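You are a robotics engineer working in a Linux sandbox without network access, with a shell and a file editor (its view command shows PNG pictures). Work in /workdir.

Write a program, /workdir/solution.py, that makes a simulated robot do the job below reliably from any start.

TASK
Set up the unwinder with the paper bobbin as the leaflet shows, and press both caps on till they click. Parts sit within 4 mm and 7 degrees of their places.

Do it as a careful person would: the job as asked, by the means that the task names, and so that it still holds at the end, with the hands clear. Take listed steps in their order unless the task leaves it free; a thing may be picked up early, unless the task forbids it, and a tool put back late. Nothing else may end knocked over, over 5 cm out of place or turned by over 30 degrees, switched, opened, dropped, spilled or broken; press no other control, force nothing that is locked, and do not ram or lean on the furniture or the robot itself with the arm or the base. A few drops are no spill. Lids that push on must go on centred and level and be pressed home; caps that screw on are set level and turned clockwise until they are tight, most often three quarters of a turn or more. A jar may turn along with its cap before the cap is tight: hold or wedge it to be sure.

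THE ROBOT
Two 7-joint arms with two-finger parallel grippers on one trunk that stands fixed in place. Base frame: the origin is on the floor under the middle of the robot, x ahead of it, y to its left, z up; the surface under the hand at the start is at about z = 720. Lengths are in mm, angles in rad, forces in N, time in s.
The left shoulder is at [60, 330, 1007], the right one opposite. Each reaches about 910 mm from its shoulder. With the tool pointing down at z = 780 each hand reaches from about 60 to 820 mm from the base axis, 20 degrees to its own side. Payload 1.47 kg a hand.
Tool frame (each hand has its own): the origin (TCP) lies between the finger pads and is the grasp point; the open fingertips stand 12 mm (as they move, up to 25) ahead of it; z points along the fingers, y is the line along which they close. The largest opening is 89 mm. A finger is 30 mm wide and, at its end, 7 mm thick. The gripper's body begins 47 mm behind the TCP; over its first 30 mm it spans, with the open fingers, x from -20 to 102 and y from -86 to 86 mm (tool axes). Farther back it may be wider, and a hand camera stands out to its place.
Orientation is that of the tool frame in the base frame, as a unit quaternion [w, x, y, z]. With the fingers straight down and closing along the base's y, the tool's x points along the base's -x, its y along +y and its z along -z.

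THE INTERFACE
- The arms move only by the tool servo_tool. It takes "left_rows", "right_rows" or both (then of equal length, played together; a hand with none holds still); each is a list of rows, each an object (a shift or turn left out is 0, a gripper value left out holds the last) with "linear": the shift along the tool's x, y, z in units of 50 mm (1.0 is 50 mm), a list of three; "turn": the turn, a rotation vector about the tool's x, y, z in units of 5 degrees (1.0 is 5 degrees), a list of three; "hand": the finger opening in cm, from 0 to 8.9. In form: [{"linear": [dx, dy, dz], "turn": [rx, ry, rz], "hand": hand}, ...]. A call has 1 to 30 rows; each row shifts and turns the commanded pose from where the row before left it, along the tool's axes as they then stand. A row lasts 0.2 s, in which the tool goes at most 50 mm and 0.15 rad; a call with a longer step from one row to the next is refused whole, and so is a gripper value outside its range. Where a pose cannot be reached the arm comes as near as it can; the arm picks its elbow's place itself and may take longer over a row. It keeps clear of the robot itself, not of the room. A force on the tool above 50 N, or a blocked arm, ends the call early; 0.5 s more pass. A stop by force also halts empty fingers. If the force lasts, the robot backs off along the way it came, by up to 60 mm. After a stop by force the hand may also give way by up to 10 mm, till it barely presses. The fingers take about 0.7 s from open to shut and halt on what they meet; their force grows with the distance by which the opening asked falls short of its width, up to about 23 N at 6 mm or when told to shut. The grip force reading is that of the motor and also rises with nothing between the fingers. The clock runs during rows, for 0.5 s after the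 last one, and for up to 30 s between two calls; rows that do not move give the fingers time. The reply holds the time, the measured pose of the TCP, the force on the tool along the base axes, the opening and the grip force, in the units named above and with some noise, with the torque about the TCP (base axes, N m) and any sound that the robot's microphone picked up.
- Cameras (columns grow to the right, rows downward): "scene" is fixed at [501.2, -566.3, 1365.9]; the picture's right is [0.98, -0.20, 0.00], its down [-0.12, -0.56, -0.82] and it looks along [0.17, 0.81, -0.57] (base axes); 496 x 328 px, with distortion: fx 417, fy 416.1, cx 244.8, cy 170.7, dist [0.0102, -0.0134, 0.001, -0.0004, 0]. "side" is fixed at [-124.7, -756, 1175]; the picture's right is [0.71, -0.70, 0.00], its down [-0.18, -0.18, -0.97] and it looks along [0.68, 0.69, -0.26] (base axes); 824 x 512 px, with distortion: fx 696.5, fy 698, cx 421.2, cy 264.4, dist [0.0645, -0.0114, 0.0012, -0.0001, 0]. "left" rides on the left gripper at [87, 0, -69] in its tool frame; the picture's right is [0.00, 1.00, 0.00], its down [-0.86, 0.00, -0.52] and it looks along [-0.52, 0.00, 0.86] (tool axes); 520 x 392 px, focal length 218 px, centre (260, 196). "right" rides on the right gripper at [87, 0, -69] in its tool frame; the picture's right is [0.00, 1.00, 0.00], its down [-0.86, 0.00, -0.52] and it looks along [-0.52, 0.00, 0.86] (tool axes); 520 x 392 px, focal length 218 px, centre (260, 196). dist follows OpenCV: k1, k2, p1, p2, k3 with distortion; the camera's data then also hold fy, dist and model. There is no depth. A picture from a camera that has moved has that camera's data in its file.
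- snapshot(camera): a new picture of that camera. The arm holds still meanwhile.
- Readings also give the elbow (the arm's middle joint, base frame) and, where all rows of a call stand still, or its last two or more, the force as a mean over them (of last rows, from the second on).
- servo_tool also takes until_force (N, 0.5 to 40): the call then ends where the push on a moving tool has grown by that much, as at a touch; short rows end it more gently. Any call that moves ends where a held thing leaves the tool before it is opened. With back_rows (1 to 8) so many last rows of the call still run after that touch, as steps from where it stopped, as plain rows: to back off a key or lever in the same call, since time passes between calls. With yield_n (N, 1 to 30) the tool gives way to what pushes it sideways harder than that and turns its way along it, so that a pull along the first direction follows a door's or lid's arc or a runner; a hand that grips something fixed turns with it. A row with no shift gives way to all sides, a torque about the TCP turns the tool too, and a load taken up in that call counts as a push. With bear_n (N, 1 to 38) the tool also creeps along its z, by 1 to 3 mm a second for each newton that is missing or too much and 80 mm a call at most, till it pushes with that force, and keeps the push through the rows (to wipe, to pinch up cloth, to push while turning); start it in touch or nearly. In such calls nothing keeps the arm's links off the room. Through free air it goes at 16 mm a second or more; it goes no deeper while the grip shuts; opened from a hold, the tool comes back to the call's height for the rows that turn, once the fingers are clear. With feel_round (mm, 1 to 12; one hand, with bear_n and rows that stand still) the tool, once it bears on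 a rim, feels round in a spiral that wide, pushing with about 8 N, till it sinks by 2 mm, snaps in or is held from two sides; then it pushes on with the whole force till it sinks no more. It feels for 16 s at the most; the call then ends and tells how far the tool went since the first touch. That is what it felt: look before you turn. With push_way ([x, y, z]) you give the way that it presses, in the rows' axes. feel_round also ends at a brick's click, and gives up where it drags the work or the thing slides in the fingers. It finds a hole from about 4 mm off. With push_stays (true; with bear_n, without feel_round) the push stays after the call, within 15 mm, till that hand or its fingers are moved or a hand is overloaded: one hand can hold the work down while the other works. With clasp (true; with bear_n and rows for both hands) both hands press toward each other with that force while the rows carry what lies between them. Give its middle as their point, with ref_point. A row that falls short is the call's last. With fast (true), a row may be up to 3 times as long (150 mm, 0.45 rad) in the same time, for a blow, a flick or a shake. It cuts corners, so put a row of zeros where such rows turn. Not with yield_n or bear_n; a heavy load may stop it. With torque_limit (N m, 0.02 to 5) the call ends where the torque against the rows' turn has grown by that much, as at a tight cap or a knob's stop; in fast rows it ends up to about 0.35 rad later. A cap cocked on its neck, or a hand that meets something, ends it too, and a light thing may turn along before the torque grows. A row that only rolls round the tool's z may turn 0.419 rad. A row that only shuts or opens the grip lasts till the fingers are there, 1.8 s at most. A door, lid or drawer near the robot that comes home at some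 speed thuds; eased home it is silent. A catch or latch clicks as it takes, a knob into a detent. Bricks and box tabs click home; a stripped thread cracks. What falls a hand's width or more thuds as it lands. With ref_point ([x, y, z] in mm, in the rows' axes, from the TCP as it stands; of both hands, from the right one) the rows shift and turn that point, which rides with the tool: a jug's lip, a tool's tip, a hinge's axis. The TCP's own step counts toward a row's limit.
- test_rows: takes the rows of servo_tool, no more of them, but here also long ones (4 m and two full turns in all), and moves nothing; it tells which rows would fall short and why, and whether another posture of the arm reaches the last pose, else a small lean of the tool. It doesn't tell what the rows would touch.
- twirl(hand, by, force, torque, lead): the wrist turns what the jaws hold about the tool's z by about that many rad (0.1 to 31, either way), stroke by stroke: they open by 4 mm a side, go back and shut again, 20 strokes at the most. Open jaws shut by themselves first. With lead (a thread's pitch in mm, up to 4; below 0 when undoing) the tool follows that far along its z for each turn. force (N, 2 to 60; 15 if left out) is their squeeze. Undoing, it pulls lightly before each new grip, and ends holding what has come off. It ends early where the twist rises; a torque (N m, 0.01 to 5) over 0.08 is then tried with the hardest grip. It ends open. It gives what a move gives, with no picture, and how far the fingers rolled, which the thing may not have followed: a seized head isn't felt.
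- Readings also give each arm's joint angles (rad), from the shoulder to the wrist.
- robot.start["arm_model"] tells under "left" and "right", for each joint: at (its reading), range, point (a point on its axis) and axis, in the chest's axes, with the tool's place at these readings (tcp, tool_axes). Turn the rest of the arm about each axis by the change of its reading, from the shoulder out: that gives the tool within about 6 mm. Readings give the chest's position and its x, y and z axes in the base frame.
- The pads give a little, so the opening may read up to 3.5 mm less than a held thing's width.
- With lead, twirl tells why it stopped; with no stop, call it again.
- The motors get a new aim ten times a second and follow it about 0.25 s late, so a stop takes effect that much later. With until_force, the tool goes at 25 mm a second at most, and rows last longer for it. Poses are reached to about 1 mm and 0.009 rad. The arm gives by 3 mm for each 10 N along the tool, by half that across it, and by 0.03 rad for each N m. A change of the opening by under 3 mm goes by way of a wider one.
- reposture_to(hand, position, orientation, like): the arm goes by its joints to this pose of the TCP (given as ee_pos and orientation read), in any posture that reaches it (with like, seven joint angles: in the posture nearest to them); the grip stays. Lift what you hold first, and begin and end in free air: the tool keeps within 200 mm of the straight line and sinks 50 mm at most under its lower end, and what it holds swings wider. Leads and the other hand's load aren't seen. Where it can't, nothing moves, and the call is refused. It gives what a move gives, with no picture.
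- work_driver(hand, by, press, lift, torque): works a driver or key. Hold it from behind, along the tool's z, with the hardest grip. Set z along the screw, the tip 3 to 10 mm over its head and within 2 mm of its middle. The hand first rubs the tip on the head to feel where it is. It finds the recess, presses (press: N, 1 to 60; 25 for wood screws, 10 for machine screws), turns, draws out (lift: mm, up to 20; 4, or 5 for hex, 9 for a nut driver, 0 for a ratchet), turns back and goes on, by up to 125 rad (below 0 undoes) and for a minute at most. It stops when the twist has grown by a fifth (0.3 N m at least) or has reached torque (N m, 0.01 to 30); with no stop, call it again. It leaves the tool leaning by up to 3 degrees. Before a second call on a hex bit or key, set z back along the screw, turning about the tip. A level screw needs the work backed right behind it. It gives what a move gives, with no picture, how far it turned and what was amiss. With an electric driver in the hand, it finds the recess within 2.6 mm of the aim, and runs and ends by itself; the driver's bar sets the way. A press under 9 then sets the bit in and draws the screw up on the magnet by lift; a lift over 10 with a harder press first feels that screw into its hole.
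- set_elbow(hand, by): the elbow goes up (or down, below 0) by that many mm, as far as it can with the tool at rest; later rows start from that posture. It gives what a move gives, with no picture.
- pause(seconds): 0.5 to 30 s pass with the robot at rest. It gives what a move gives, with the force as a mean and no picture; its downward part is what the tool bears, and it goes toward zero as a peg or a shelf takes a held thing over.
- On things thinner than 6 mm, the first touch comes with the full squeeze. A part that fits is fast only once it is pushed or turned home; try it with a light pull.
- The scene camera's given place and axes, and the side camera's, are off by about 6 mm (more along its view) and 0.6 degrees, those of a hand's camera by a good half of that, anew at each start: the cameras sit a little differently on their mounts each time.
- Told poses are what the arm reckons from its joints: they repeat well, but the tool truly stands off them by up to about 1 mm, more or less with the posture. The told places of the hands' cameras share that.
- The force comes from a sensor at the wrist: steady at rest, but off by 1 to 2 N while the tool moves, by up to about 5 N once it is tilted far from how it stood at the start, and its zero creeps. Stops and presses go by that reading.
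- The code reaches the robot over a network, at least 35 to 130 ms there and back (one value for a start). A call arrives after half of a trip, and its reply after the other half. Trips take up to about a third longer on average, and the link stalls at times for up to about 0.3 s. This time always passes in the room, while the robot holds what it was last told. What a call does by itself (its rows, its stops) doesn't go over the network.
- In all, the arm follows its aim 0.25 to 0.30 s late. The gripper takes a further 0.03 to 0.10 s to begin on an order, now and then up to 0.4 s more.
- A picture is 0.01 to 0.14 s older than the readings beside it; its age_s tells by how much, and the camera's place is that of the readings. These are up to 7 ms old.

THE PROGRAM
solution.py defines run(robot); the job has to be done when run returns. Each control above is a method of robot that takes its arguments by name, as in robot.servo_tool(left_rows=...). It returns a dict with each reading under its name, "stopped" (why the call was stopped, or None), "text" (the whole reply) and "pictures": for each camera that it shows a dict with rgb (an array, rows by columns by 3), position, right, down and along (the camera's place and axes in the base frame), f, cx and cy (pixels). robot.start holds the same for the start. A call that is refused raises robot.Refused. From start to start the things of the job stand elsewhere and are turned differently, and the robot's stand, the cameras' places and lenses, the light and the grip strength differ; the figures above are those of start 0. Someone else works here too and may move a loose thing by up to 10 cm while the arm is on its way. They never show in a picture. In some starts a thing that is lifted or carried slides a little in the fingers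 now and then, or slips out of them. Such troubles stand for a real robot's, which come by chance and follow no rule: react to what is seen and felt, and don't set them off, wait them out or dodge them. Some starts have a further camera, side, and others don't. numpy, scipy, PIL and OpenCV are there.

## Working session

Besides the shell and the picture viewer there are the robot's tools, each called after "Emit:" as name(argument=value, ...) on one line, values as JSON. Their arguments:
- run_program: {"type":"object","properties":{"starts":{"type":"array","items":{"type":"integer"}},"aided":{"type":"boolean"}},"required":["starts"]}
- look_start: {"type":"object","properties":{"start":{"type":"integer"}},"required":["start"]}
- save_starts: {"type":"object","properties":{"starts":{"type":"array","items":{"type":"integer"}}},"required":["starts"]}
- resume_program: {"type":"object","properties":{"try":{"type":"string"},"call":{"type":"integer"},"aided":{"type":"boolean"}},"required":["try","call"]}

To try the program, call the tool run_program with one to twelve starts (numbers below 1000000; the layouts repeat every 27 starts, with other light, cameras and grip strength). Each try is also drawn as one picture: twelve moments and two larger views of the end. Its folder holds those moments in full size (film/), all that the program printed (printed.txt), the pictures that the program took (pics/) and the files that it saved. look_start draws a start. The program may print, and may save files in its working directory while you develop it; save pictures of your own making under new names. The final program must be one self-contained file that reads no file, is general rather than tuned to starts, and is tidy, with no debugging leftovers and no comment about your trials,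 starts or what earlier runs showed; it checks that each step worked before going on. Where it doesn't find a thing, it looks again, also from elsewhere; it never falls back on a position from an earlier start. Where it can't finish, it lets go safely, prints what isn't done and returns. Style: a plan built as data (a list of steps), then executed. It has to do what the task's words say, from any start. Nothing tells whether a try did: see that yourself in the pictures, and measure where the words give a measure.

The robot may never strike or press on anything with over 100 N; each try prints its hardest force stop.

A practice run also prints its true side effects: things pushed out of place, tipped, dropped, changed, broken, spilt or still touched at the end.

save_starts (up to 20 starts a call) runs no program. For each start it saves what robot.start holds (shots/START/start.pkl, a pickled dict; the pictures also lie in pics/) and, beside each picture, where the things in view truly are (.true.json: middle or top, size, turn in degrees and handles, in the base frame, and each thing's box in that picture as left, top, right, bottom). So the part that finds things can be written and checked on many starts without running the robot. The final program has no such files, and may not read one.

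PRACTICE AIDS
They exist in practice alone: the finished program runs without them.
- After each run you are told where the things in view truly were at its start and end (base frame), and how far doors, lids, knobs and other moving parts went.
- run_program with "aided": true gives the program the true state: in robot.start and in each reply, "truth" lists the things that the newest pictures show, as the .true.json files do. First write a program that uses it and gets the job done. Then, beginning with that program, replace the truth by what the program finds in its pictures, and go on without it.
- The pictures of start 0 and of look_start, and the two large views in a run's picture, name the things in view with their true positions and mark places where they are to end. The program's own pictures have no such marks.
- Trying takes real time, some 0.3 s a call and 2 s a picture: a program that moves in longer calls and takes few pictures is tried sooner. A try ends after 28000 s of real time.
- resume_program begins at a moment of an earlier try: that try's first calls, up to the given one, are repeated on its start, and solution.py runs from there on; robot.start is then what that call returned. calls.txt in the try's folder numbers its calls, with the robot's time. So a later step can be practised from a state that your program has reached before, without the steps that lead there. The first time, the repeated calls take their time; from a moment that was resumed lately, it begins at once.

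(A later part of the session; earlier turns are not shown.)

```bash
cd /workdir && ls && wc -l src/* && cat build.py && cat src/d_arm.py
```

```text
all.txt
build.py
dev
m1.png
m2.png
m3.png
pics
runs
shots
solution.py
src
src_012
src_015
src_017
src_018
src_023
src_026
src_029
src_030
start0
  168 src/a_head.py
  122 src/b_things.py
  411 src/c_vision.py
  223 src/d_arm.py
  407 src/e_plan.py
  503 src/f_job.py
 1834 total
import glob,sys
final='final' in sys.argv
parts=[open(f).read() for f in sorted(glob.glob('/workdir/src/*.py'))]
if not final: parts.insert(1,'\n'+open('/workdir/dev/dbg.py').read())
for a in sys.argv[1:]:
    if a.endswith('.py'): parts.append(open(a).read())
    if '=' in a: parts.append('\n'+a+'\n')
s=''.join(parts)
if final: s=''.join(l for l in s.splitlines(True) if not l.rstrip().endswith('#dbg'))
compile(s,'solution.py','exec'); open('/workdir/solution.py','w').write(s); print(len(s.splitlines()),'lines')


# ---------------------------------------------------------------- the arms

DOWN = turn(x=180)


def facing(tilt, yaw=0.0):
    """The tool's turn with the camera on the far side and the fingers tilted away from the robot."""
    return turn(z=yaw) @ turn(y=-tilt) @ DOWN


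def looking(target, distance, tool_turn):
    """The tool's pose with which the camera looks at a point from that far."""
    return shift(*np.subtract(target, carry(tool_turn @ MOUNT, (0, 0, distance)))) @ tool_turn


def bearing(tool):
    """The tool's turn as a tilt away from straight down (about x and y) and a twist of the wrist."""
    axis = np.cross((0, 0, -1), tool[:3, 2])
    tilt = axis * math.degrees(math.atan2(np.linalg.norm(axis), -tool[2, 2])) / max(np.linalg.norm(axis), 1e-9)
    return np.r_[tilt[:2], place_of(turn(*-tilt) @ tool @ DOWN)[3]]


def handy(tool):
    """Whether the fingers point downward and the wrist is well short of the end of its twist."""
    return tool[2, 2] < -0.33 and abs(bearing(tool)[2]) < 140


def halfway(a, b):
    """The pose between two tool poses, on the side on which the wrist can twist from one to the other."""
    x, y, twist = (bearing(a) + bearing(b)) / 2
    return shift(*(a + b)[:3, 3] / 2) @ turn(x, y) @ turn(z=twist) @ DOWN


def raised(pose, z):
    return shift(z=max(0.0, z - pose[2, 3])) @ pose


class Linkage:
    """An arm's joints, as the robot describes them."""

    def __init__(self, start, side):
        model = start["arm_model"][side]
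        chest, tool = shift(*start["chest position"]), shift(*model["tcp"])
        chest[:3, :3] = Rotation.from_matrix(np.transpose(start["chest axes"])).as_matrix()
        tool[:3, :3] = Rotation.from_matrix(np.transpose(model["tool_axes"])).as_matrix()
        self.at, self.limits, self.tool = np.array(model["at"]), np.array(model["range"]), chest @ tool
        self.points = carry(chest, model["point"])
        self.axes = np.array(model["axis"]) @ chest[:3, :3].T
        self.wall = math.inf        # the y of a wall on its left

    def forward(self, joints):
        """The tool's pose, how it changes with each joint, and where the joints are."""
        pose, points, axes = np.eye(4), [], []
        for point, axis, angle in zip(self.points, self.axes, np.degrees(joints - self.at)):
            points.append(carry(pose, point))
            axes.append(pose[:3, :3] @ axis)
            pose = pose @ shift(*point) @ turn(*axis * angle) @ shift(*-point)
        tool = pose @ self.tool
        return tool, np.c_[np.cross(axes, tool[:3, 3] - points) / 300, axes].T, np.array(points)

    def spans(self, pose):
        """Whether the arm is long enough for a pose."""
        x, y, z = carry(inverse(self.tool), self.points[5])
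        length = sum(math.dist(self.points[3], self.points[k]) for k in (1, 5)) + math.hypot(x, y)
        return math.dist(carry(pose, (0, 0, z)), self.points[1]) < length

    def solve(self, pose):
        """Joint angles for a pose, with the elbow up, and the arm's play there: 0 if it is out of reach."""
        x, y, _ = pose[:3, 3] - self.points[0]
        joints = np.array([math.atan2(y, x) * self.axes[0, 2], 0.6, 0, 1.4, 0, 1.0, 0])
        low, high = self.limits.T
        for count in range(60):
            tool, slopes, points = self.forward(joints)
            miss = np.r_[(pose - tool)[:3, 3] / 300, tool[:3, :3] @ np.radians(turn_between(tool, pose))]
            undo = slopes.T @ np.linalg.inv(slopes @ slopes.T + (1e-4 + 0.02 * miss @ miss) * np.eye(6))
            twist = joints * (0, 0, 0.5, 0, 0.25, 0, 0.1) * (count < 40)
            change = undo @ miss - (np.eye(7) - undo @ slopes) @ twist
            joints = np.clip(joints + change / max(1, np.abs(change).max() / 0.4), low, high)
            if np.abs(change).max() < 1e-3:
                break
        if np.linalg.norm(miss) > 0.005:
            return joints, 0.0
        stretch = np.linalg.svd(slopes, compute_uv=False)[-1]
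        # Short of the table the wall is not seen, and a sill or a frame may stand out of it.
        room = self.wall - np.where(points[:, 0] > 450, 85, 165) - points[:, 1]
        return joints, float(min(stretch / 0.2, np.r_[joints - low, high - joints].min() / 0.4, room.min() / 20))

    def play(self, *poses):
        """The least play at some poses, up to 1."""
        least = 1.0
        for pose in poses:
            least = min(least, self.solve(pose)[1]) if least > 0 else 0.0
        return least


class Arm:
    """One arm with its gripper and camera. aim is the pose that it was last told to take."""

    def __init__(self, robot, side):
        self.robot, self.side = robot, side
        self.linkage = Linkage(robot.start, side)
        self.mount, self.table_colour = MOUNT, None
        self.stand = None       # the stand's pose as this arm finds it
        self.clicked = False
        self.read(robot.start)
        self.aim = self.pose

    def read(self, reply):
        w, x, y, z = reply[f"{self.side}_orientation"]
        self.pose = shift(*reply[f"{self.side}_ee_pos"])
        self.pose[:3, :3] = Rotation.from_quat([x, y, z, w]).as_matrix()
        self.force = np.array(reply[f"{self.side}_ft_force"])
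        self.width = reply[f"{self.side}_gripper_width"]
        self.elbow = np.array(reply[f"{self.side}_elbow"])
        self.joints = np.array(reply[f"{self.side}_joint angles"])  #dbg
        self.stopped = reply["stopped"]
        self.clicked |= any(line.startswith("heard") and ("snap" in line or "click" in line)
                            for line in reply["text"].splitlines())
        log_reply(self, reply)  #dbg

    def order(self, control, **arguments):
        try:
            self.read(control(**arguments))
        except self.robot.Refused as refusal:
            raise Refused(f"the {self.side} arm refused: {refusal}") from refusal

    def line(self, poses, step):
        """Poses at most a step apart on straight lines from the aim through the given ones."""
        return [pose for start, goal in zip([self.aim, *poses], poses) for pose in between(start, goal, step)]

    def play(self, path, opening=None, **options):
        """Takes one row to each pose. Tells whether the arm got through without a stop."""
        for first in range(0, len(path), 30):
            poses = [self.aim] + path[first:first + 30]
            rows = [{"linear": ((inverse(a) @ b)[:3, 3] / 50).tolist(), "turn": (turn_between(a, b) / 5).tolist()}
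                    for a, b in zip(poses, poses[1:])]
            if opening is not None and first == 0:
                rows[0]["hand"] = min(opening, OPEN) / 10
            self.order(self.robot.servo_tool, **{f"{self.side}_rows": rows}, **options)
            self.aim = self.pose if self.stopped else poses[-1]
            if self.stopped:
                if "left the tool" in self.stopped:
                    self.rest()
                    self.aim = self.pose
                    raise Lost("it slipped out of the fingers")
                return False
        return True

    def move(self, *poses, step=35.0, opening=None):
        """Goes through free air on straight lines and comes to rest."""
        goal = poses[-1]
        if not self.play(self.line(poses, step) + [goal] * 2, opening):
            raise Trouble(f"the {self.side} arm was {self.stopped}")
        if apart(self.pose, goal) > 2.5: note('not arrived', self.pose[:3, 3] - goal[:3, 3], turn_between(self.pose, goal))  #dbg
        if apart(self.pose, goal) > 8 or np.linalg.norm(turn_between(self.pose, goal)) > 5:
            self.ease_off()
            self.aim = self.pose
            raise Trouble(f"the {self.side} arm did not get where it was sent")

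    def ease_off(self):
        """Takes the aim back to where the hand is, so that it presses on nothing."""
        self.play(self.line([self.pose], 35) + [self.pose])

    def overhead(self, pose, z):
        """The pose raised to that height, and drawn in toward the shoulder if it is out of reach there."""
        above = raised(pose, z)
        inward = np.r_[self.linkage.points[0, :2] - pose[:2, 3], 0]
        options = [shift(*inward * share) @ above for share in np.arange(0, 0.25, 0.025)]
        return next((option for option in options if self.linkage.play(option) > 0.5), above)

    def swing(self, pose):
        """Goes by the joints to a pose high in free air, and takes the elbow-up posture there."""
        x, y, z, w = Rotation.from_matrix(pose[:3, :3]).as_quat().tolist()
        try:
            self.order(self.robot.reposture_to, hand=self.side, position=pose[:3, 3].tolist(), orientation=[w, x, y, z],
                       like=self.linkage.solve(pose)[0].tolist())
        except Refused:
            note('refused')  #dbg
            self.move(pose)
        self.aim = self.pose if self.stopped else pose
        if self.stopped:
            raise Trouble(f"the {self.side} arm was {self.stopped}")

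    def lift_elbow(self):
        """Brings the elbow back up if it has sunk toward the trunk."""
        if self.elbow[2] < self.linkage.points[0, 2] + 50:
            with suppress(Refused):
                self.order(self.robot.set_elbow, hand=self.side, by=300)
            self.aim = self.pose

    def feel(self, pose, force, step=1.0):
        """Creeps toward a pose till it meets that force, and eases off. Gives how far short of the pose it ends.

        The arm is soft: to press with a force, it must aim about 1 mm past the touch for each N.
        """
        if self.play(self.line([pose], step) + [pose], until_force=force) and apart(self.pose, pose) > 2:
            self.ease_off()
        return apart(self.pose, pose)

    def along(self, distance):
        """The aim, moved along the shafts."""
        return shift(*self.stand[:3, 1] * distance) @ self.aim

    def push(self, distance, force, step):
        return self.feel(self.along(distance), force, step)

    def rest(self):
        self.play([self.aim] * 3)

    def grip(self, opening):
        self.play([self.aim], opening)

    def retreat(self, distance):
        self.move(self.aim @ shift(z=-distance), step=10)

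    def look(self):
        picture = self.robot.snapshot(camera=self.side)
        log_view(self, picture)  #dbg
        view = View(picture["pictures"][self.side], self.pose, self.width, self.mount, self.table_colour)
        self.table_colour = view.table_colour
        return view
```

```bash
cd /workdir && cat src/f_job.py
```

```text
# ---------------------------------------------------------------- the job

CLEAR = 980.0       # with its tool point at this height the empty hand clears everything on the bench
FAIR = 0.2          # the least fit that counts as a sighting
GOOD = 0.35         # and as a measurement
LOOKOUTS = {"left": 240, "right": -270}     # the y, in the stand's frame, of the bench on either side
SEARCHES = ((240, 0), (-30, 0), (-270, 0), (-60, 45), (110, -25), (-470, 0), (380, 20))     # y and slant
ANY_PITCH = (0, 25, 50, 70, 90)
AROUND = [(radius * math.sin(angle), 0, radius * math.cos(angle)) for radius, count in ((0, 1), (2.3, 6), (4.6, 10))
          for angle in np.arange(count) * 2 * math.pi / count]      # where a bore is felt for


class Job:
    def __init__(self, robot):
        self.left, self.right = self.arms = [Arm(robot, "left"), Arm(robot, "right")]
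        self.bench = None
        self.busy = self.right  # the arm that is not parked
        self.held = None        # the part's pose in the tool's frame, while it is held

    # ------------------------------------------------------------ getting about

    def park(self):
        y = self.left.stand[1, 3] + 250 if self.busy is self.left else -330
        self.travel(self.busy, shift(400, y, 1060) @ facing(15))

    def travel(self, arm, pose, opening=OPEN):
        """Takes the empty hand up, across and down to a pose, once the other one is out of the way."""
        if self.busy is not arm:
            self.park()
        self.busy = arm
        if arm.pose[2, 3] < CLEAR - 5:
            arm.move(arm.overhead(arm.aim, CLEAR))
        arm.swing(arm.overhead(pose, CLEAR))
        arm.move(pose, opening=opening)

    def look_from(self, arm, pose, opening=OPEN):
        self.travel(arm, pose, opening)
        return arm.look()

    # ------------------------------------------------------------ finding the stand

    def find_stand(self):
        for arm in self.arms:
            y = arm.aim[1, 3]
            if abs(y) > 375:
                arm.move(shift(y=math.copysign(330, y) - y) @ arm.aim)
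        for y in (200, 50, 300):
            overview = self.look_from(self.left, shift(550, y, 1060) @ facing(28))
            place = stand_guess(overview)
            if place is not None and self.measure_stand(self.left, standing(*place)):
                overview.mount = self.left.mount
                self.bench = Bench(self.left.stand, wall_beside(overview, self.left.stand))
                self.left.linkage.wall = self.bench.wall
                if any(self.measure_stand(self.right, self.bench.stand, extra) for extra in (0, 30)):
                    return
        raise GiveUp("the stand was not found")

    def measure_stand(self, arm, rough, extra=0):
        """Fixes where the stand is for this arm, and how its camera is mounted."""
        target, turned = carry(rough, (-25, -45, 80)), 0 if arm is self.left else 25
        poses = [arm.overhead(looking(target, distance + extra, facing(tilt, yaw + turned)), 890)
                 for tilt, yaw, distance in ((30, 0, 230), (60, 10, 215), (40, 50, 215), (20, 15, 205))]
        views = [self.look_from(arm, poses[0])]
        for pose in poses[1:]:
            arm.move(pose)
            views.append(arm.look())
        place, mount, share = calibrate(views, place_of(rough)[:4])
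        note('stand', arm.side, place, (inverse(MOUNT) @ mount)[:3, 3], share)  #dbg
        if share > 0.45:
            arm.stand, arm.mount = standing(*place), mount
        return share > 0.45

    # ------------------------------------------------------------ finding the parts

    def overlook(self, y, slant=0):
        """A view of the bench round that y of the stand's frame, and the middles of the squares in it."""
        arm = self.left if y > -50 else self.right
        pose = looking(carry(self.bench.stand, (-80, y, 0)), 360, turn(x=slant) @ facing(28))
        tiles = [carry(self.bench.stand, (x, y + dy, 0))[:2]
                 for x in range(-175, 245, 40) for dy in range(-220, 240, 40)]
        return self.look_from(arm, arm.overhead(pose, 0)), tiles

    def survey(self, side):
        """Notes where the parts wait on the tray on one side."""
        view, tiles = self.overlook(LOOKOUTS[side])
        parts = [step.part for step in PLAN if step.side == side]
        for part in dict.fromkeys(parts):
            found = locate(view, part, TRAY, tiles, attitudes(part, 45), self.bench.fixed())
            note('  cand', part.name, *[(place_of(pose)[:4], round(quality, 2)) for pose, quality in found[:2]])  #dbg
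            poses = [pose for pose, quality in found if quality > FAIR and self.bench.is_vacant(part, pose)]
            poses = sorted(poses[:parts.count(part)], key=lambda pose: -pose[1, 3])
            self.bench.loose += [Loose(part, pose) for pose in poses]
            self.bench.loose += [Loose(part, self.bench.stand @ shift(y=LOOKOUTS[side]), known=False)
                                 for _ in range(parts.count(part) - len(poses))]

    def sightings(self, thing):
        """Poses in which a part may lie: the one where it last was, then those from a search of the whole bench."""
        bench, part = self.bench, thing.part
        if not thing.aloft:
            yield thing.pose
        last = (inverse(bench.stand) @ thing.pose)[1, 3]
        for y, slant in sorted(SEARCHES, key=lambda entry: abs(entry[0] - last) + 5 * abs(entry[1])):
            view, tiles = self.overlook(y, slant)
            found = locate(view, part, TABLE + 4, tiles, attitudes(part, 90, ANY_PITCH), bench.obstacles())
            note('  cand', part.name, *[(place_of(pose), round(quality, 2)) for pose, quality in found[:3]])  #dbg
            yield from (pose for pose, quality in found[:4] if quality > 0.15 and bench.is_vacant(part, pose))

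    def hunt(self, thing):
        """Finds a part again, and makes it the next of its kind to be taken. A poor likeness is the last resort."""
        bench, examined, found, best = self.bench, [], None, FAIR
        for pose in self.sightings(thing):
            if sum(apart(pose, other) < 15 for other in examined) < (2 if apart(pose, thing.pose) < 15 else 1):
                examined.append(pose)
                seen, quality = self.examine(thing.part, pose)
                if quality > best and bench.is_vacant(thing.part, seen):
                    found, best = seen, quality
            if best > GOOD:
                break
        if found is None:
            raise GiveUp(f"the {thing.part.name} was not found")
        thing.pose, thing.known = found, True
        bench.loose.append(bench.loose.pop(bench.loose.index(thing)))

    def examine(self, part, pose):
        """Looks closely from several sides at what may be the part. Gives its pose and how well it fits."""
        bench, others = self.bench, self.bench.obstacles()
        arms = self.arms if pose[1, 3] > 0 else self.arms[::-1]
        arm, tools = max(((arm, list(islice(bench.vantages(arm, part, pose), 4))) for arm in arms),
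                         key=lambda entry: len(entry[1]))
        views = []
        for tool in tools:
            with suppress(Trouble):
                views.append(self.look_from(arm, tool))
        if len(views) < 2:
            return pose, 0.0
        guesses = [guess for view in views for guess in
                   search(view, part, TABLE + 4, round_about(pose), attitudes(part, 90, ANY_PITCH))[:3]]
        seen, quality = pin_down(views, part, [pose, *guesses], others)
        seen = right_way_round(views, part, seen)
        note('examine', part.name, len(views), place_of(seen), quality, 'true', true_miss(part, seen), true_tilt(part, seen), [round(hollowness(view, part, seen), 2) for view in views] if part.cap else '')  #dbg
        return seen, quality

    def inspect(self, way):
        """Measures a part from two sides, ending with the fingers before it. Gives its pose, or None."""
        arm, part, pose, bench = way.arm, way.thing.part, way.thing.pose, self.bench
        hover, others = way.tool @ shift(z=-HOVER), bench.obstacles(way.thing)
        above = shift(z=20) @ hover
        asides = (looking(pose[:3, 3], 230, turn(*way_round) @ shift(*-hover[:3, 3]) @ hover)
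                  for way_round in ((20, 0, 0), (0, -22, 0), (-20, 0, 0), (0, 22, 0)))
        aside = next((tool for tool in asides if bench.is_open(arm, tool, others, way.opening)
                      and bench.in_sight(part, pose, (tool @ MOUNT)[:3, 3])
                      and all(bench.room(on_way, way.opening, others) > 8 for on_way in between(tool, above, 20))),
                     shift(z=60) @ hover)
        views = [self.look_from(arm, aside, way.opening)]
        arm.move(above, hover)
        views.append(arm.look())
        if not any(bench.in_sight(part, pose, view.camera[:3, 3]) for view in views):
            return pose
        turns = attitudes(part, 90, (90 if way.thing.flat else 0,))
        guesses = search(views[1], part, way.thing.bottom, round_about(pose), turns)[:2]
        seen, quality = pin_down(views, part, [pose, *guesses], others)
        note('hover', part.name, arm.side, bearing(way.tool), way.roll, place_of(seen), (seen - pose)[:3, 3], turn_between(pose, aligned(seen, pose)), quality, 'true', true_miss(part, aligned(seen, pose)), np.array(way.grip.skew[3:]), way.grip.pose[:3, 3], way.grip.tilts[0])  #dbg
        if part.cap: note('hollow', [round(hollowness(view, part, aligned(seen, pose)), 3) for view in views])  #dbg
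        return right_way_round(views, part, aligned(seen, pose)) if quality > 0.75 * FAIR else None

    # ------------------------------------------------------------ choosing what to do

    def choose_way(self, step):
        """A way to take the step's part to its shaft, or else to move a part so that there will be one."""
        bench = self.bench
        for thing in [thing for thing in bench.loose if not thing.known]:
            self.hunt(thing)
        thing = [thing for thing in bench.loose if thing.part is step.part][-1]
        for bench.margin in MARGINS:
            way = bench.direct(self.arms, step, thing) or self.detour(step, thing)
            if way is not None:
                return way
        raise GiveUp(f"the {step.part.name} lies where no hand can take it")

    def detour(self, step, thing):
        """A way to move a part that cannot be taken straight to its shaft, or one that hinders it; or None."""
        bench, arms = self.bench, self.arms
        others = sorted((other for other in bench.loose if other is not thing),
                        key=lambda other: apart(other.pose, thing.pose))
        blockers = [other for other in others if bench.would_serve(arms, step, thing, other, shift(z=-1000))]
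        for moved in [*blockers[:1], thing]:
            way = self.way_aside(moved, lambda rest: bench.would_serve(arms, step, thing, moved, rest))
            if way is not None:
                return way
        for moved in [thing] + [other for other in others if apart(other.pose, thing.pose) < 180]:
            way = self.way_aside(moved, lambda rest: min(apart(rest, thing.pose), apart(rest, bench.stand)) > 180)
            if way is not None:
                return way
        return None

    def way_aside(self, thing, serves):
        """A way to put a part down on a bare spot of the table such that serves(its pose there) holds, or None."""
        bench, part = self.bench, thing.part
        picks, last = bench.picks_to_move(self.arms, thing), (inverse(bench.stand) @ thing.pose)[1, 3]
        for y in sorted((240, -30, -300), key=lambda y: abs(y - last)) if picks else ():
            view, tiles = self.overlook(y)
            spots = [tile + (0, dy) for tile in tiles for dy in (0, 20) if abs(tile[0] - bench.stand[0, 3]) < 125]
            spots = bare_spots(view, spots, max(min(part.radius, 33), part.length / 2) + 25, part, thing.pose)
            spots.sort(key=lambda tile: math.dist(tile, thing.pose[:2, 3]) + abs(tile[0] - bench.stand[0, 3] + 30))
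            note('spots', y, len(spots), len(picks))  #dbg
            way = bench.aside(picks, spots, serves)
            if way is not None:
                return way
        return None

    # ------------------------------------------------------------ holding a part

    def pick(self, way):
        """Takes a part up. Gives False if it is gone, or lies so differently that another way must be chosen."""
        arm, thing, bench = way.arm, way.thing, self.bench
        expected, seen = thing.pose, self.inspect(way)
        thing.pose = expected if seen is None else seen
        thing.known = seen is not None and apart(seen, expected) < 8
        if not thing.known or np.linalg.norm(turn_between(seen, expected)) > 15:
            return False
        way.place = seen @ inverse(expected) @ way.place
        if (lowest(way.tool, way.opening) < TABLE - 2.5
                or bench.room(way.tool, way.opening, bench.obstacles(thing)) < bench.margin - 3):
            return False
        arm.move(way.tool @ shift(z=-45))
        unladen = arm.force[2]
        short = arm.feel(way.tool, 5, 3)
        if short > (3.5 if thing.flat else np.clip(thing.part.radius - 7.5, 3.5, 8)):
            arm.retreat(50)
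            raise Trouble("the fingers met something on their way to it")
        arm.retreat(1.0 if short > 2 else 0.0)
        self.held, thing.known = inverse(arm.pose) @ way.place, False
        arm.grip(way.grip.shut)
        note('gripped', arm.width, way.grip.width, (inverse(way.tool) @ arm.pose)[:3, 3])  #dbg
        self.check_grip(way)
        out = way.out @ arm.aim
        arm.move(out, shift(z=12) @ out, step=4)
        if unladen - arm.force[2] > thing.part.weight + 1.5:
            raise Trouble("something else comes up with it")
        arm.move(shift(z=45) @ out, step=10)
        return True

    def check_grip(self, way):
        """A part that is only to be moved may sit in the fingers in any way."""
        if not (way.arm.width > 4 if way.spot is not None else -4 < way.arm.width - way.grip.width < 2):
            raise Lost("it is not between the fingers")

    def measure_held(self, way, least=2.2):
        """Finds out how the part sits in the fingers, and how well it is seen. Smaller changes are not believed."""
        arm, part = way.arm, way.thing.part
        self.check_grip(way)
        expected = arm.pose @ self.held
        seen, quality = seen_in_hand(arm.look(), part, expected, way.grip.on_faces, self.bench.fixed())
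        mouth = shift(y=part.length / 2)
        note('in hand', (inverse(expected) @ seen)[:3, 3], turn_between(expected, seen), quality, 'true', true_miss(part, expected))  #dbg
        if quality > GOOD and apart(seen @ mouth, expected @ mouth) > least:
            self.held = inverse(arm.pose) @ seen
        return quality

    def bring(self, way, goal, short):
        """Carries the held part toward a tool pose, and stops that far above it if it comes from above."""
        arm = way.arm
        corners = self.bench.route(arm, way.thing.part, self.held, arm.aim, goal)
        way.thing.pose = corners[1] @ self.held
        note('route', corners[0][2, 3] - arm.aim[2, 3], corners[-1][2, 3] - goal[2, 3])  #dbg
        maybe_drop(self, way, corners, goal)  #dbg
        arm.move(*corners, shift(z=min(short, corners[-1][2, 3] - goal[2, 3])) @ goal, step=25)
        arm.lift_elbow()
        self.check_grip(way)

    def put_down(self, way, spot, rest):
        """Lets the held part go at one pose, from which it comes to rest at the other."""
        self.bring(way, spot @ inverse(self.held), 25)
        self.measure_held(way, 0)
        tool = spot @ inverse(self.held)
        if way.arm.feel(shift(z=10) @ tool, 5, 3) < 3:
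            way.arm.feel(shift(z=-6) @ tool, 3, 1.5)
        note('down', (way.arm.pose - tool)[:3, 3], way.arm.force)  #dbg
        way.thing.pose = rest
        self.let_go(way)

    def let_go(self, way):
        arm = way.arm
        out = shift(*(arm.aim @ self.held)[:3, 1] * -way.grip.back_off) @ arm.aim
        self.held = None
        arm.grip(arm.width + min(6.5, way.grip.slack))
        arm.move(out, step=6)
        arm.retreat(RETREAT)

    # ------------------------------------------------------------ putting it on

    def on_shaft(self, step, way, face):
        """The tool's pose that has the held part on the shaft's line, with its leading face at that y."""
        return way.arm.stand @ step.place(face) @ turn(y=-way.roll) @ inverse(self.held)

    def face(self, step, arm):
        """The y of the held part's leading face."""
        return carry(inverse(arm.stand) @ arm.pose @ self.held, (0, step.part.length / 2, 0))[1]

    def offer(self, step, way):
        """Carries the part to just before the tip of its shaft."""
        if self.measure_held(way) < FAIR and sum(other.thing is way.thing for other in self.bench.tried) < 3:
            raise Trouble("it does not sit in the fingers as it should")
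        goal = self.on_shaft(step, way, step.shaft.tip - BEFORE_TIP)
        self.bring(way, goal, 15)
        if apart(way.arm.aim, goal) > 1:
            if way.arm.feel(goal, 6, 5) > 4:
                raise Trouble("something is in the way before the shaft")
            way.arm.rest()
        way.thing.pose = goal @ self.held
        self.measure_held(way)

    def get_over(self, step, way, ledge):
        """Gets the part's bore over an edge of the shaft, feeling round if it does not go at once."""
        arm, held = way.arm, self.held
        for offset in AROUND:
            self.held = held @ shift(*offset)
            arm.move(self.on_shaft(step, way, ledge - 5), step=5)
            for force in (5, 9):
                arm.push(ledge + 8 - self.face(step, arm), force, 1.5)
                note('enter', ledge, np.array(offset), force, self.face(step, arm) - ledge, arm.force)  #dbg
                if self.face(step, arm) > ledge + 4.5:
                    return
            arm.move(arm.along(ledge - 5 - self.face(step, arm)), step=5)
            self.check_grip(way)
        self.held = held
        raise Trouble("it does not go on to the shaft")

    def slide(self, step, arm, short):
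        """Slides the held part up to its seat, or to that far before it, or at least till the shaft bears it."""
        goal = step.seat - short
        for force in (6, 9, 12, 15):
            arm.push(goal - self.face(step, arm) + (0 if short else force), force, 2.5)
            note('slide', step.part.name, force, self.face(step, arm) - goal, arm.force)  #dbg
            if self.face(step, arm) > step.seat + 4.5:
                raise Trouble("it has missed the shaft")
            if self.face(step, arm) > goal - 2:
                return
        if self.face(step, arm) - step.part.length / 2 < step.shaft.tip + 3:
            raise Trouble("it sticks on the shaft")

    def regrip(self, step, way):
        """Takes a part on its shaft nearer to its rim, where the fingers pass what it is to lie against."""
        arm, face = way.arm, self.face(step, way.arm)
        arm.grip(way.grip.width + 3.2)
        self.held = inverse(step.regrip.pose)
        arm.move(self.on_shaft(step, way, face), step=3)
        arm.grip(0)
        self.check_grip(way)

    def seat(self, step, way):
        """Takes the part along its shaft as far as the fingers can go."""
        arm = way.arm
        for ledge in step.ledges:
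            self.get_over(step, way, ledge)
        if step.part.cap:
            self.snap_on(arm, lambda: step.seat - self.face(step, arm))
        else:
            self.slide(step, arm, step.short * way.grip.on_faces)
        if step.regrip and way.grip.on_faces:
            self.regrip(step, way)
            self.slide(step, arm, 0)

    def snap_on(self, arm, remaining):
        """Presses a cap till it clicks. remaining() tells how far it still has to go."""
        for force in (8, 14, 20, 28):
            if not arm.clicked and remaining() > -5:
                arm.push(remaining() + force, force, 1.5)
                note('snap', force, remaining(), arm.force, arm.clicked)  #dbg
        if not arm.clicked:
            raise Trouble("it does not click")

    def take_back(self, step, way):
        """Draws the held part off its shaft and lays it where it came from."""
        arm = way.arm
        if apart(arm.pose, way.tool) < 40:
            arm.feel(way.tool, 4, 3)
            return
        x, y, z = (inverse(arm.stand @ step.place(step.shaft.tip - BEFORE_TIP)) @ arm.pose @ self.held)[:3, 3]
        if math.hypot(x, z) < 15 and y > 0 and arm.push(-y, 15, 4) > 4:
            raise Trouble("it sticks on the shaft")
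        spot = shift(*way.out[:2, 3]) @ way.place
        self.put_down(way, spot, spot)

    def push_home(self, step, short):
        """Pushes a part that hangs that far before its seat home, with the fingertips beside its bore."""
        width = 0 if step.part.cap else step.part.bore + 6

        def tool(arm, roll, face):
            return arm.stand @ step.place(face) @ turn(y=-roll) @ corner(-step.part.length / 2, -2, 20, width)

        options = product(sorted(self.arms, key=lambda arm: arm is not self.busy), (25, 35, 45, 15))
        _, (arm, roll) = choose((0.25 + arm.linkage.play(tool(arm, roll, step.seat)), (arm, roll))
                                for arm, roll in options)
        start, home = tool(arm, roll, step.seat - short - 10), tool(arm, roll, step.seat)
        away = shift(*(arm.stand @ turn(y=-roll))[:3, 2] * 50) @ start
        self.travel(arm, away, width)
        try:
            if arm.feel(start, 6, 5) > 4:
                raise Trouble("the fingers met something before it")
            arm.push(short + 20, 8, 2)
            note('push', (inverse(home) @ arm.pose)[:3, 3])  #dbg
            if step.part.cap:
                self.snap_on(arm, lambda: (home - arm.pose)[:3, 3] @ arm.stand[:3, 1])
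        finally:
            arm.move(arm.along(min(0, (start - arm.aim)[:3, 3] @ arm.stand[:3, 1])), away, step=15)

    def shortfall(self, step):
        """How far before its seat a part is seen on its shaft; None if it is not seen there."""
        arm = self.busy
        seated = arm.stand @ step.place(step.seat)
        for slant, tips in ((None, [0]), (20, [0, -14, 14]), (-10, [0, -14, 14])):
            starts = [(0, -y, 0, tip, 0, 0) for y in np.arange(0, step.seat - step.shaft.tip, 3) for tip in tips]
            view = arm.look() if slant is None else self.look_from(
                arm, looking(seated[:3, 3], 190 + step.part.radius, turn(x=slant) @ facing(45)))
            seen, quality = refit(view, step.part, seated, (0.5, 5, 0.5, 2, 0.01, 2), starts, self.bench.fixed())
            note('seated', step.part.name, (inverse(seated) @ seen)[:3, 3], turn_between(seated, seen), quality)  #dbg
            if quality > GOOD:
                return -(inverse(seated) @ seen)[1, 3]
        return None

    def is_home(self, step):
        """Makes sure that a part on its shaft is at its seat. Gives False if it is not on the shaft."""
        for _ in range(4):
            short = self.shortfall(step)
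            if short is None:
                return False
            if any(arm.clicked for arm in self.arms) if step.part.cap else short < 2.8:
                return True
            self.push_home(step, max(short, 0))
        raise GiveUp(f"the {step.part.name} does not go home")

    # ------------------------------------------------------------ working through the plan

    def attempt(self, step, way):
        """Does what the way says."""
        if not self.pick(way):
            return
        if way.spot is not None:
            self.put_down(way, way.spot, way.rest)
            self.bench.tried.append(way)
            return
        for arm in self.arms:
            arm.clicked = False
        self.offer(step, way)
        self.seat(step, way)
        self.let_go(way)

    def recover(self, step, way, trouble):
        """Leaves the hand empty and free after something went wrong."""
        print(f"{step.part.name}: {trouble}")
        note('TROUBLE', trouble)  #dbg
        arm = self.busy
        if way is not None:
            self.bench.tried.append(way)
            way.thing.known = False
        with suppress(Trouble):
            if self.held is not None and arm.width > 2:
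                self.take_back(step, way)
        with suppress(Trouble):
            if self.held is not None and arm.width > 2:
                arm.grip(arm.width + min(6, way.grip.slack))
        self.held = None
        with suppress(Trouble):
            arm.retreat(40)

    def carry_out(self, step):
        bench = self.bench
        for _ in range(20):
            way = None
            astray = [thing for thing in bench.loose if thing.part is step.part and thing.aloft and not thing.known]
            try:
                if astray and self.is_home(step):
                    bench.loose.remove(astray[-1])
                    bench.mounted.append(step)
                    return
                way = self.choose_way(step)
                self.attempt(step, way)
            except Trouble as trouble:
                self.recover(step, way, trouble)
        raise GiveUp(f"the {step.part.name} could not be put on")

    def run(self):
        self.find_stand()
        for side in ("right", "left"):
            self.survey(side)
        for step in PLAN:
            self.carry_out(step)


def run(robot):
    job = Job(robot)
    try:
        job.run()
    except (Trouble, GiveUp) as trouble:
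        note('GIVE UP', trouble)  #dbg
        done = job.bench.mounted if job.bench else []
        print(f"Stopped: {trouble}. Not put on: {', '.join(step.part.name for step in PLAN if step not in done)}.")
    if job.bench is not None:
        with suppress(Trouble):
            job.park()
```

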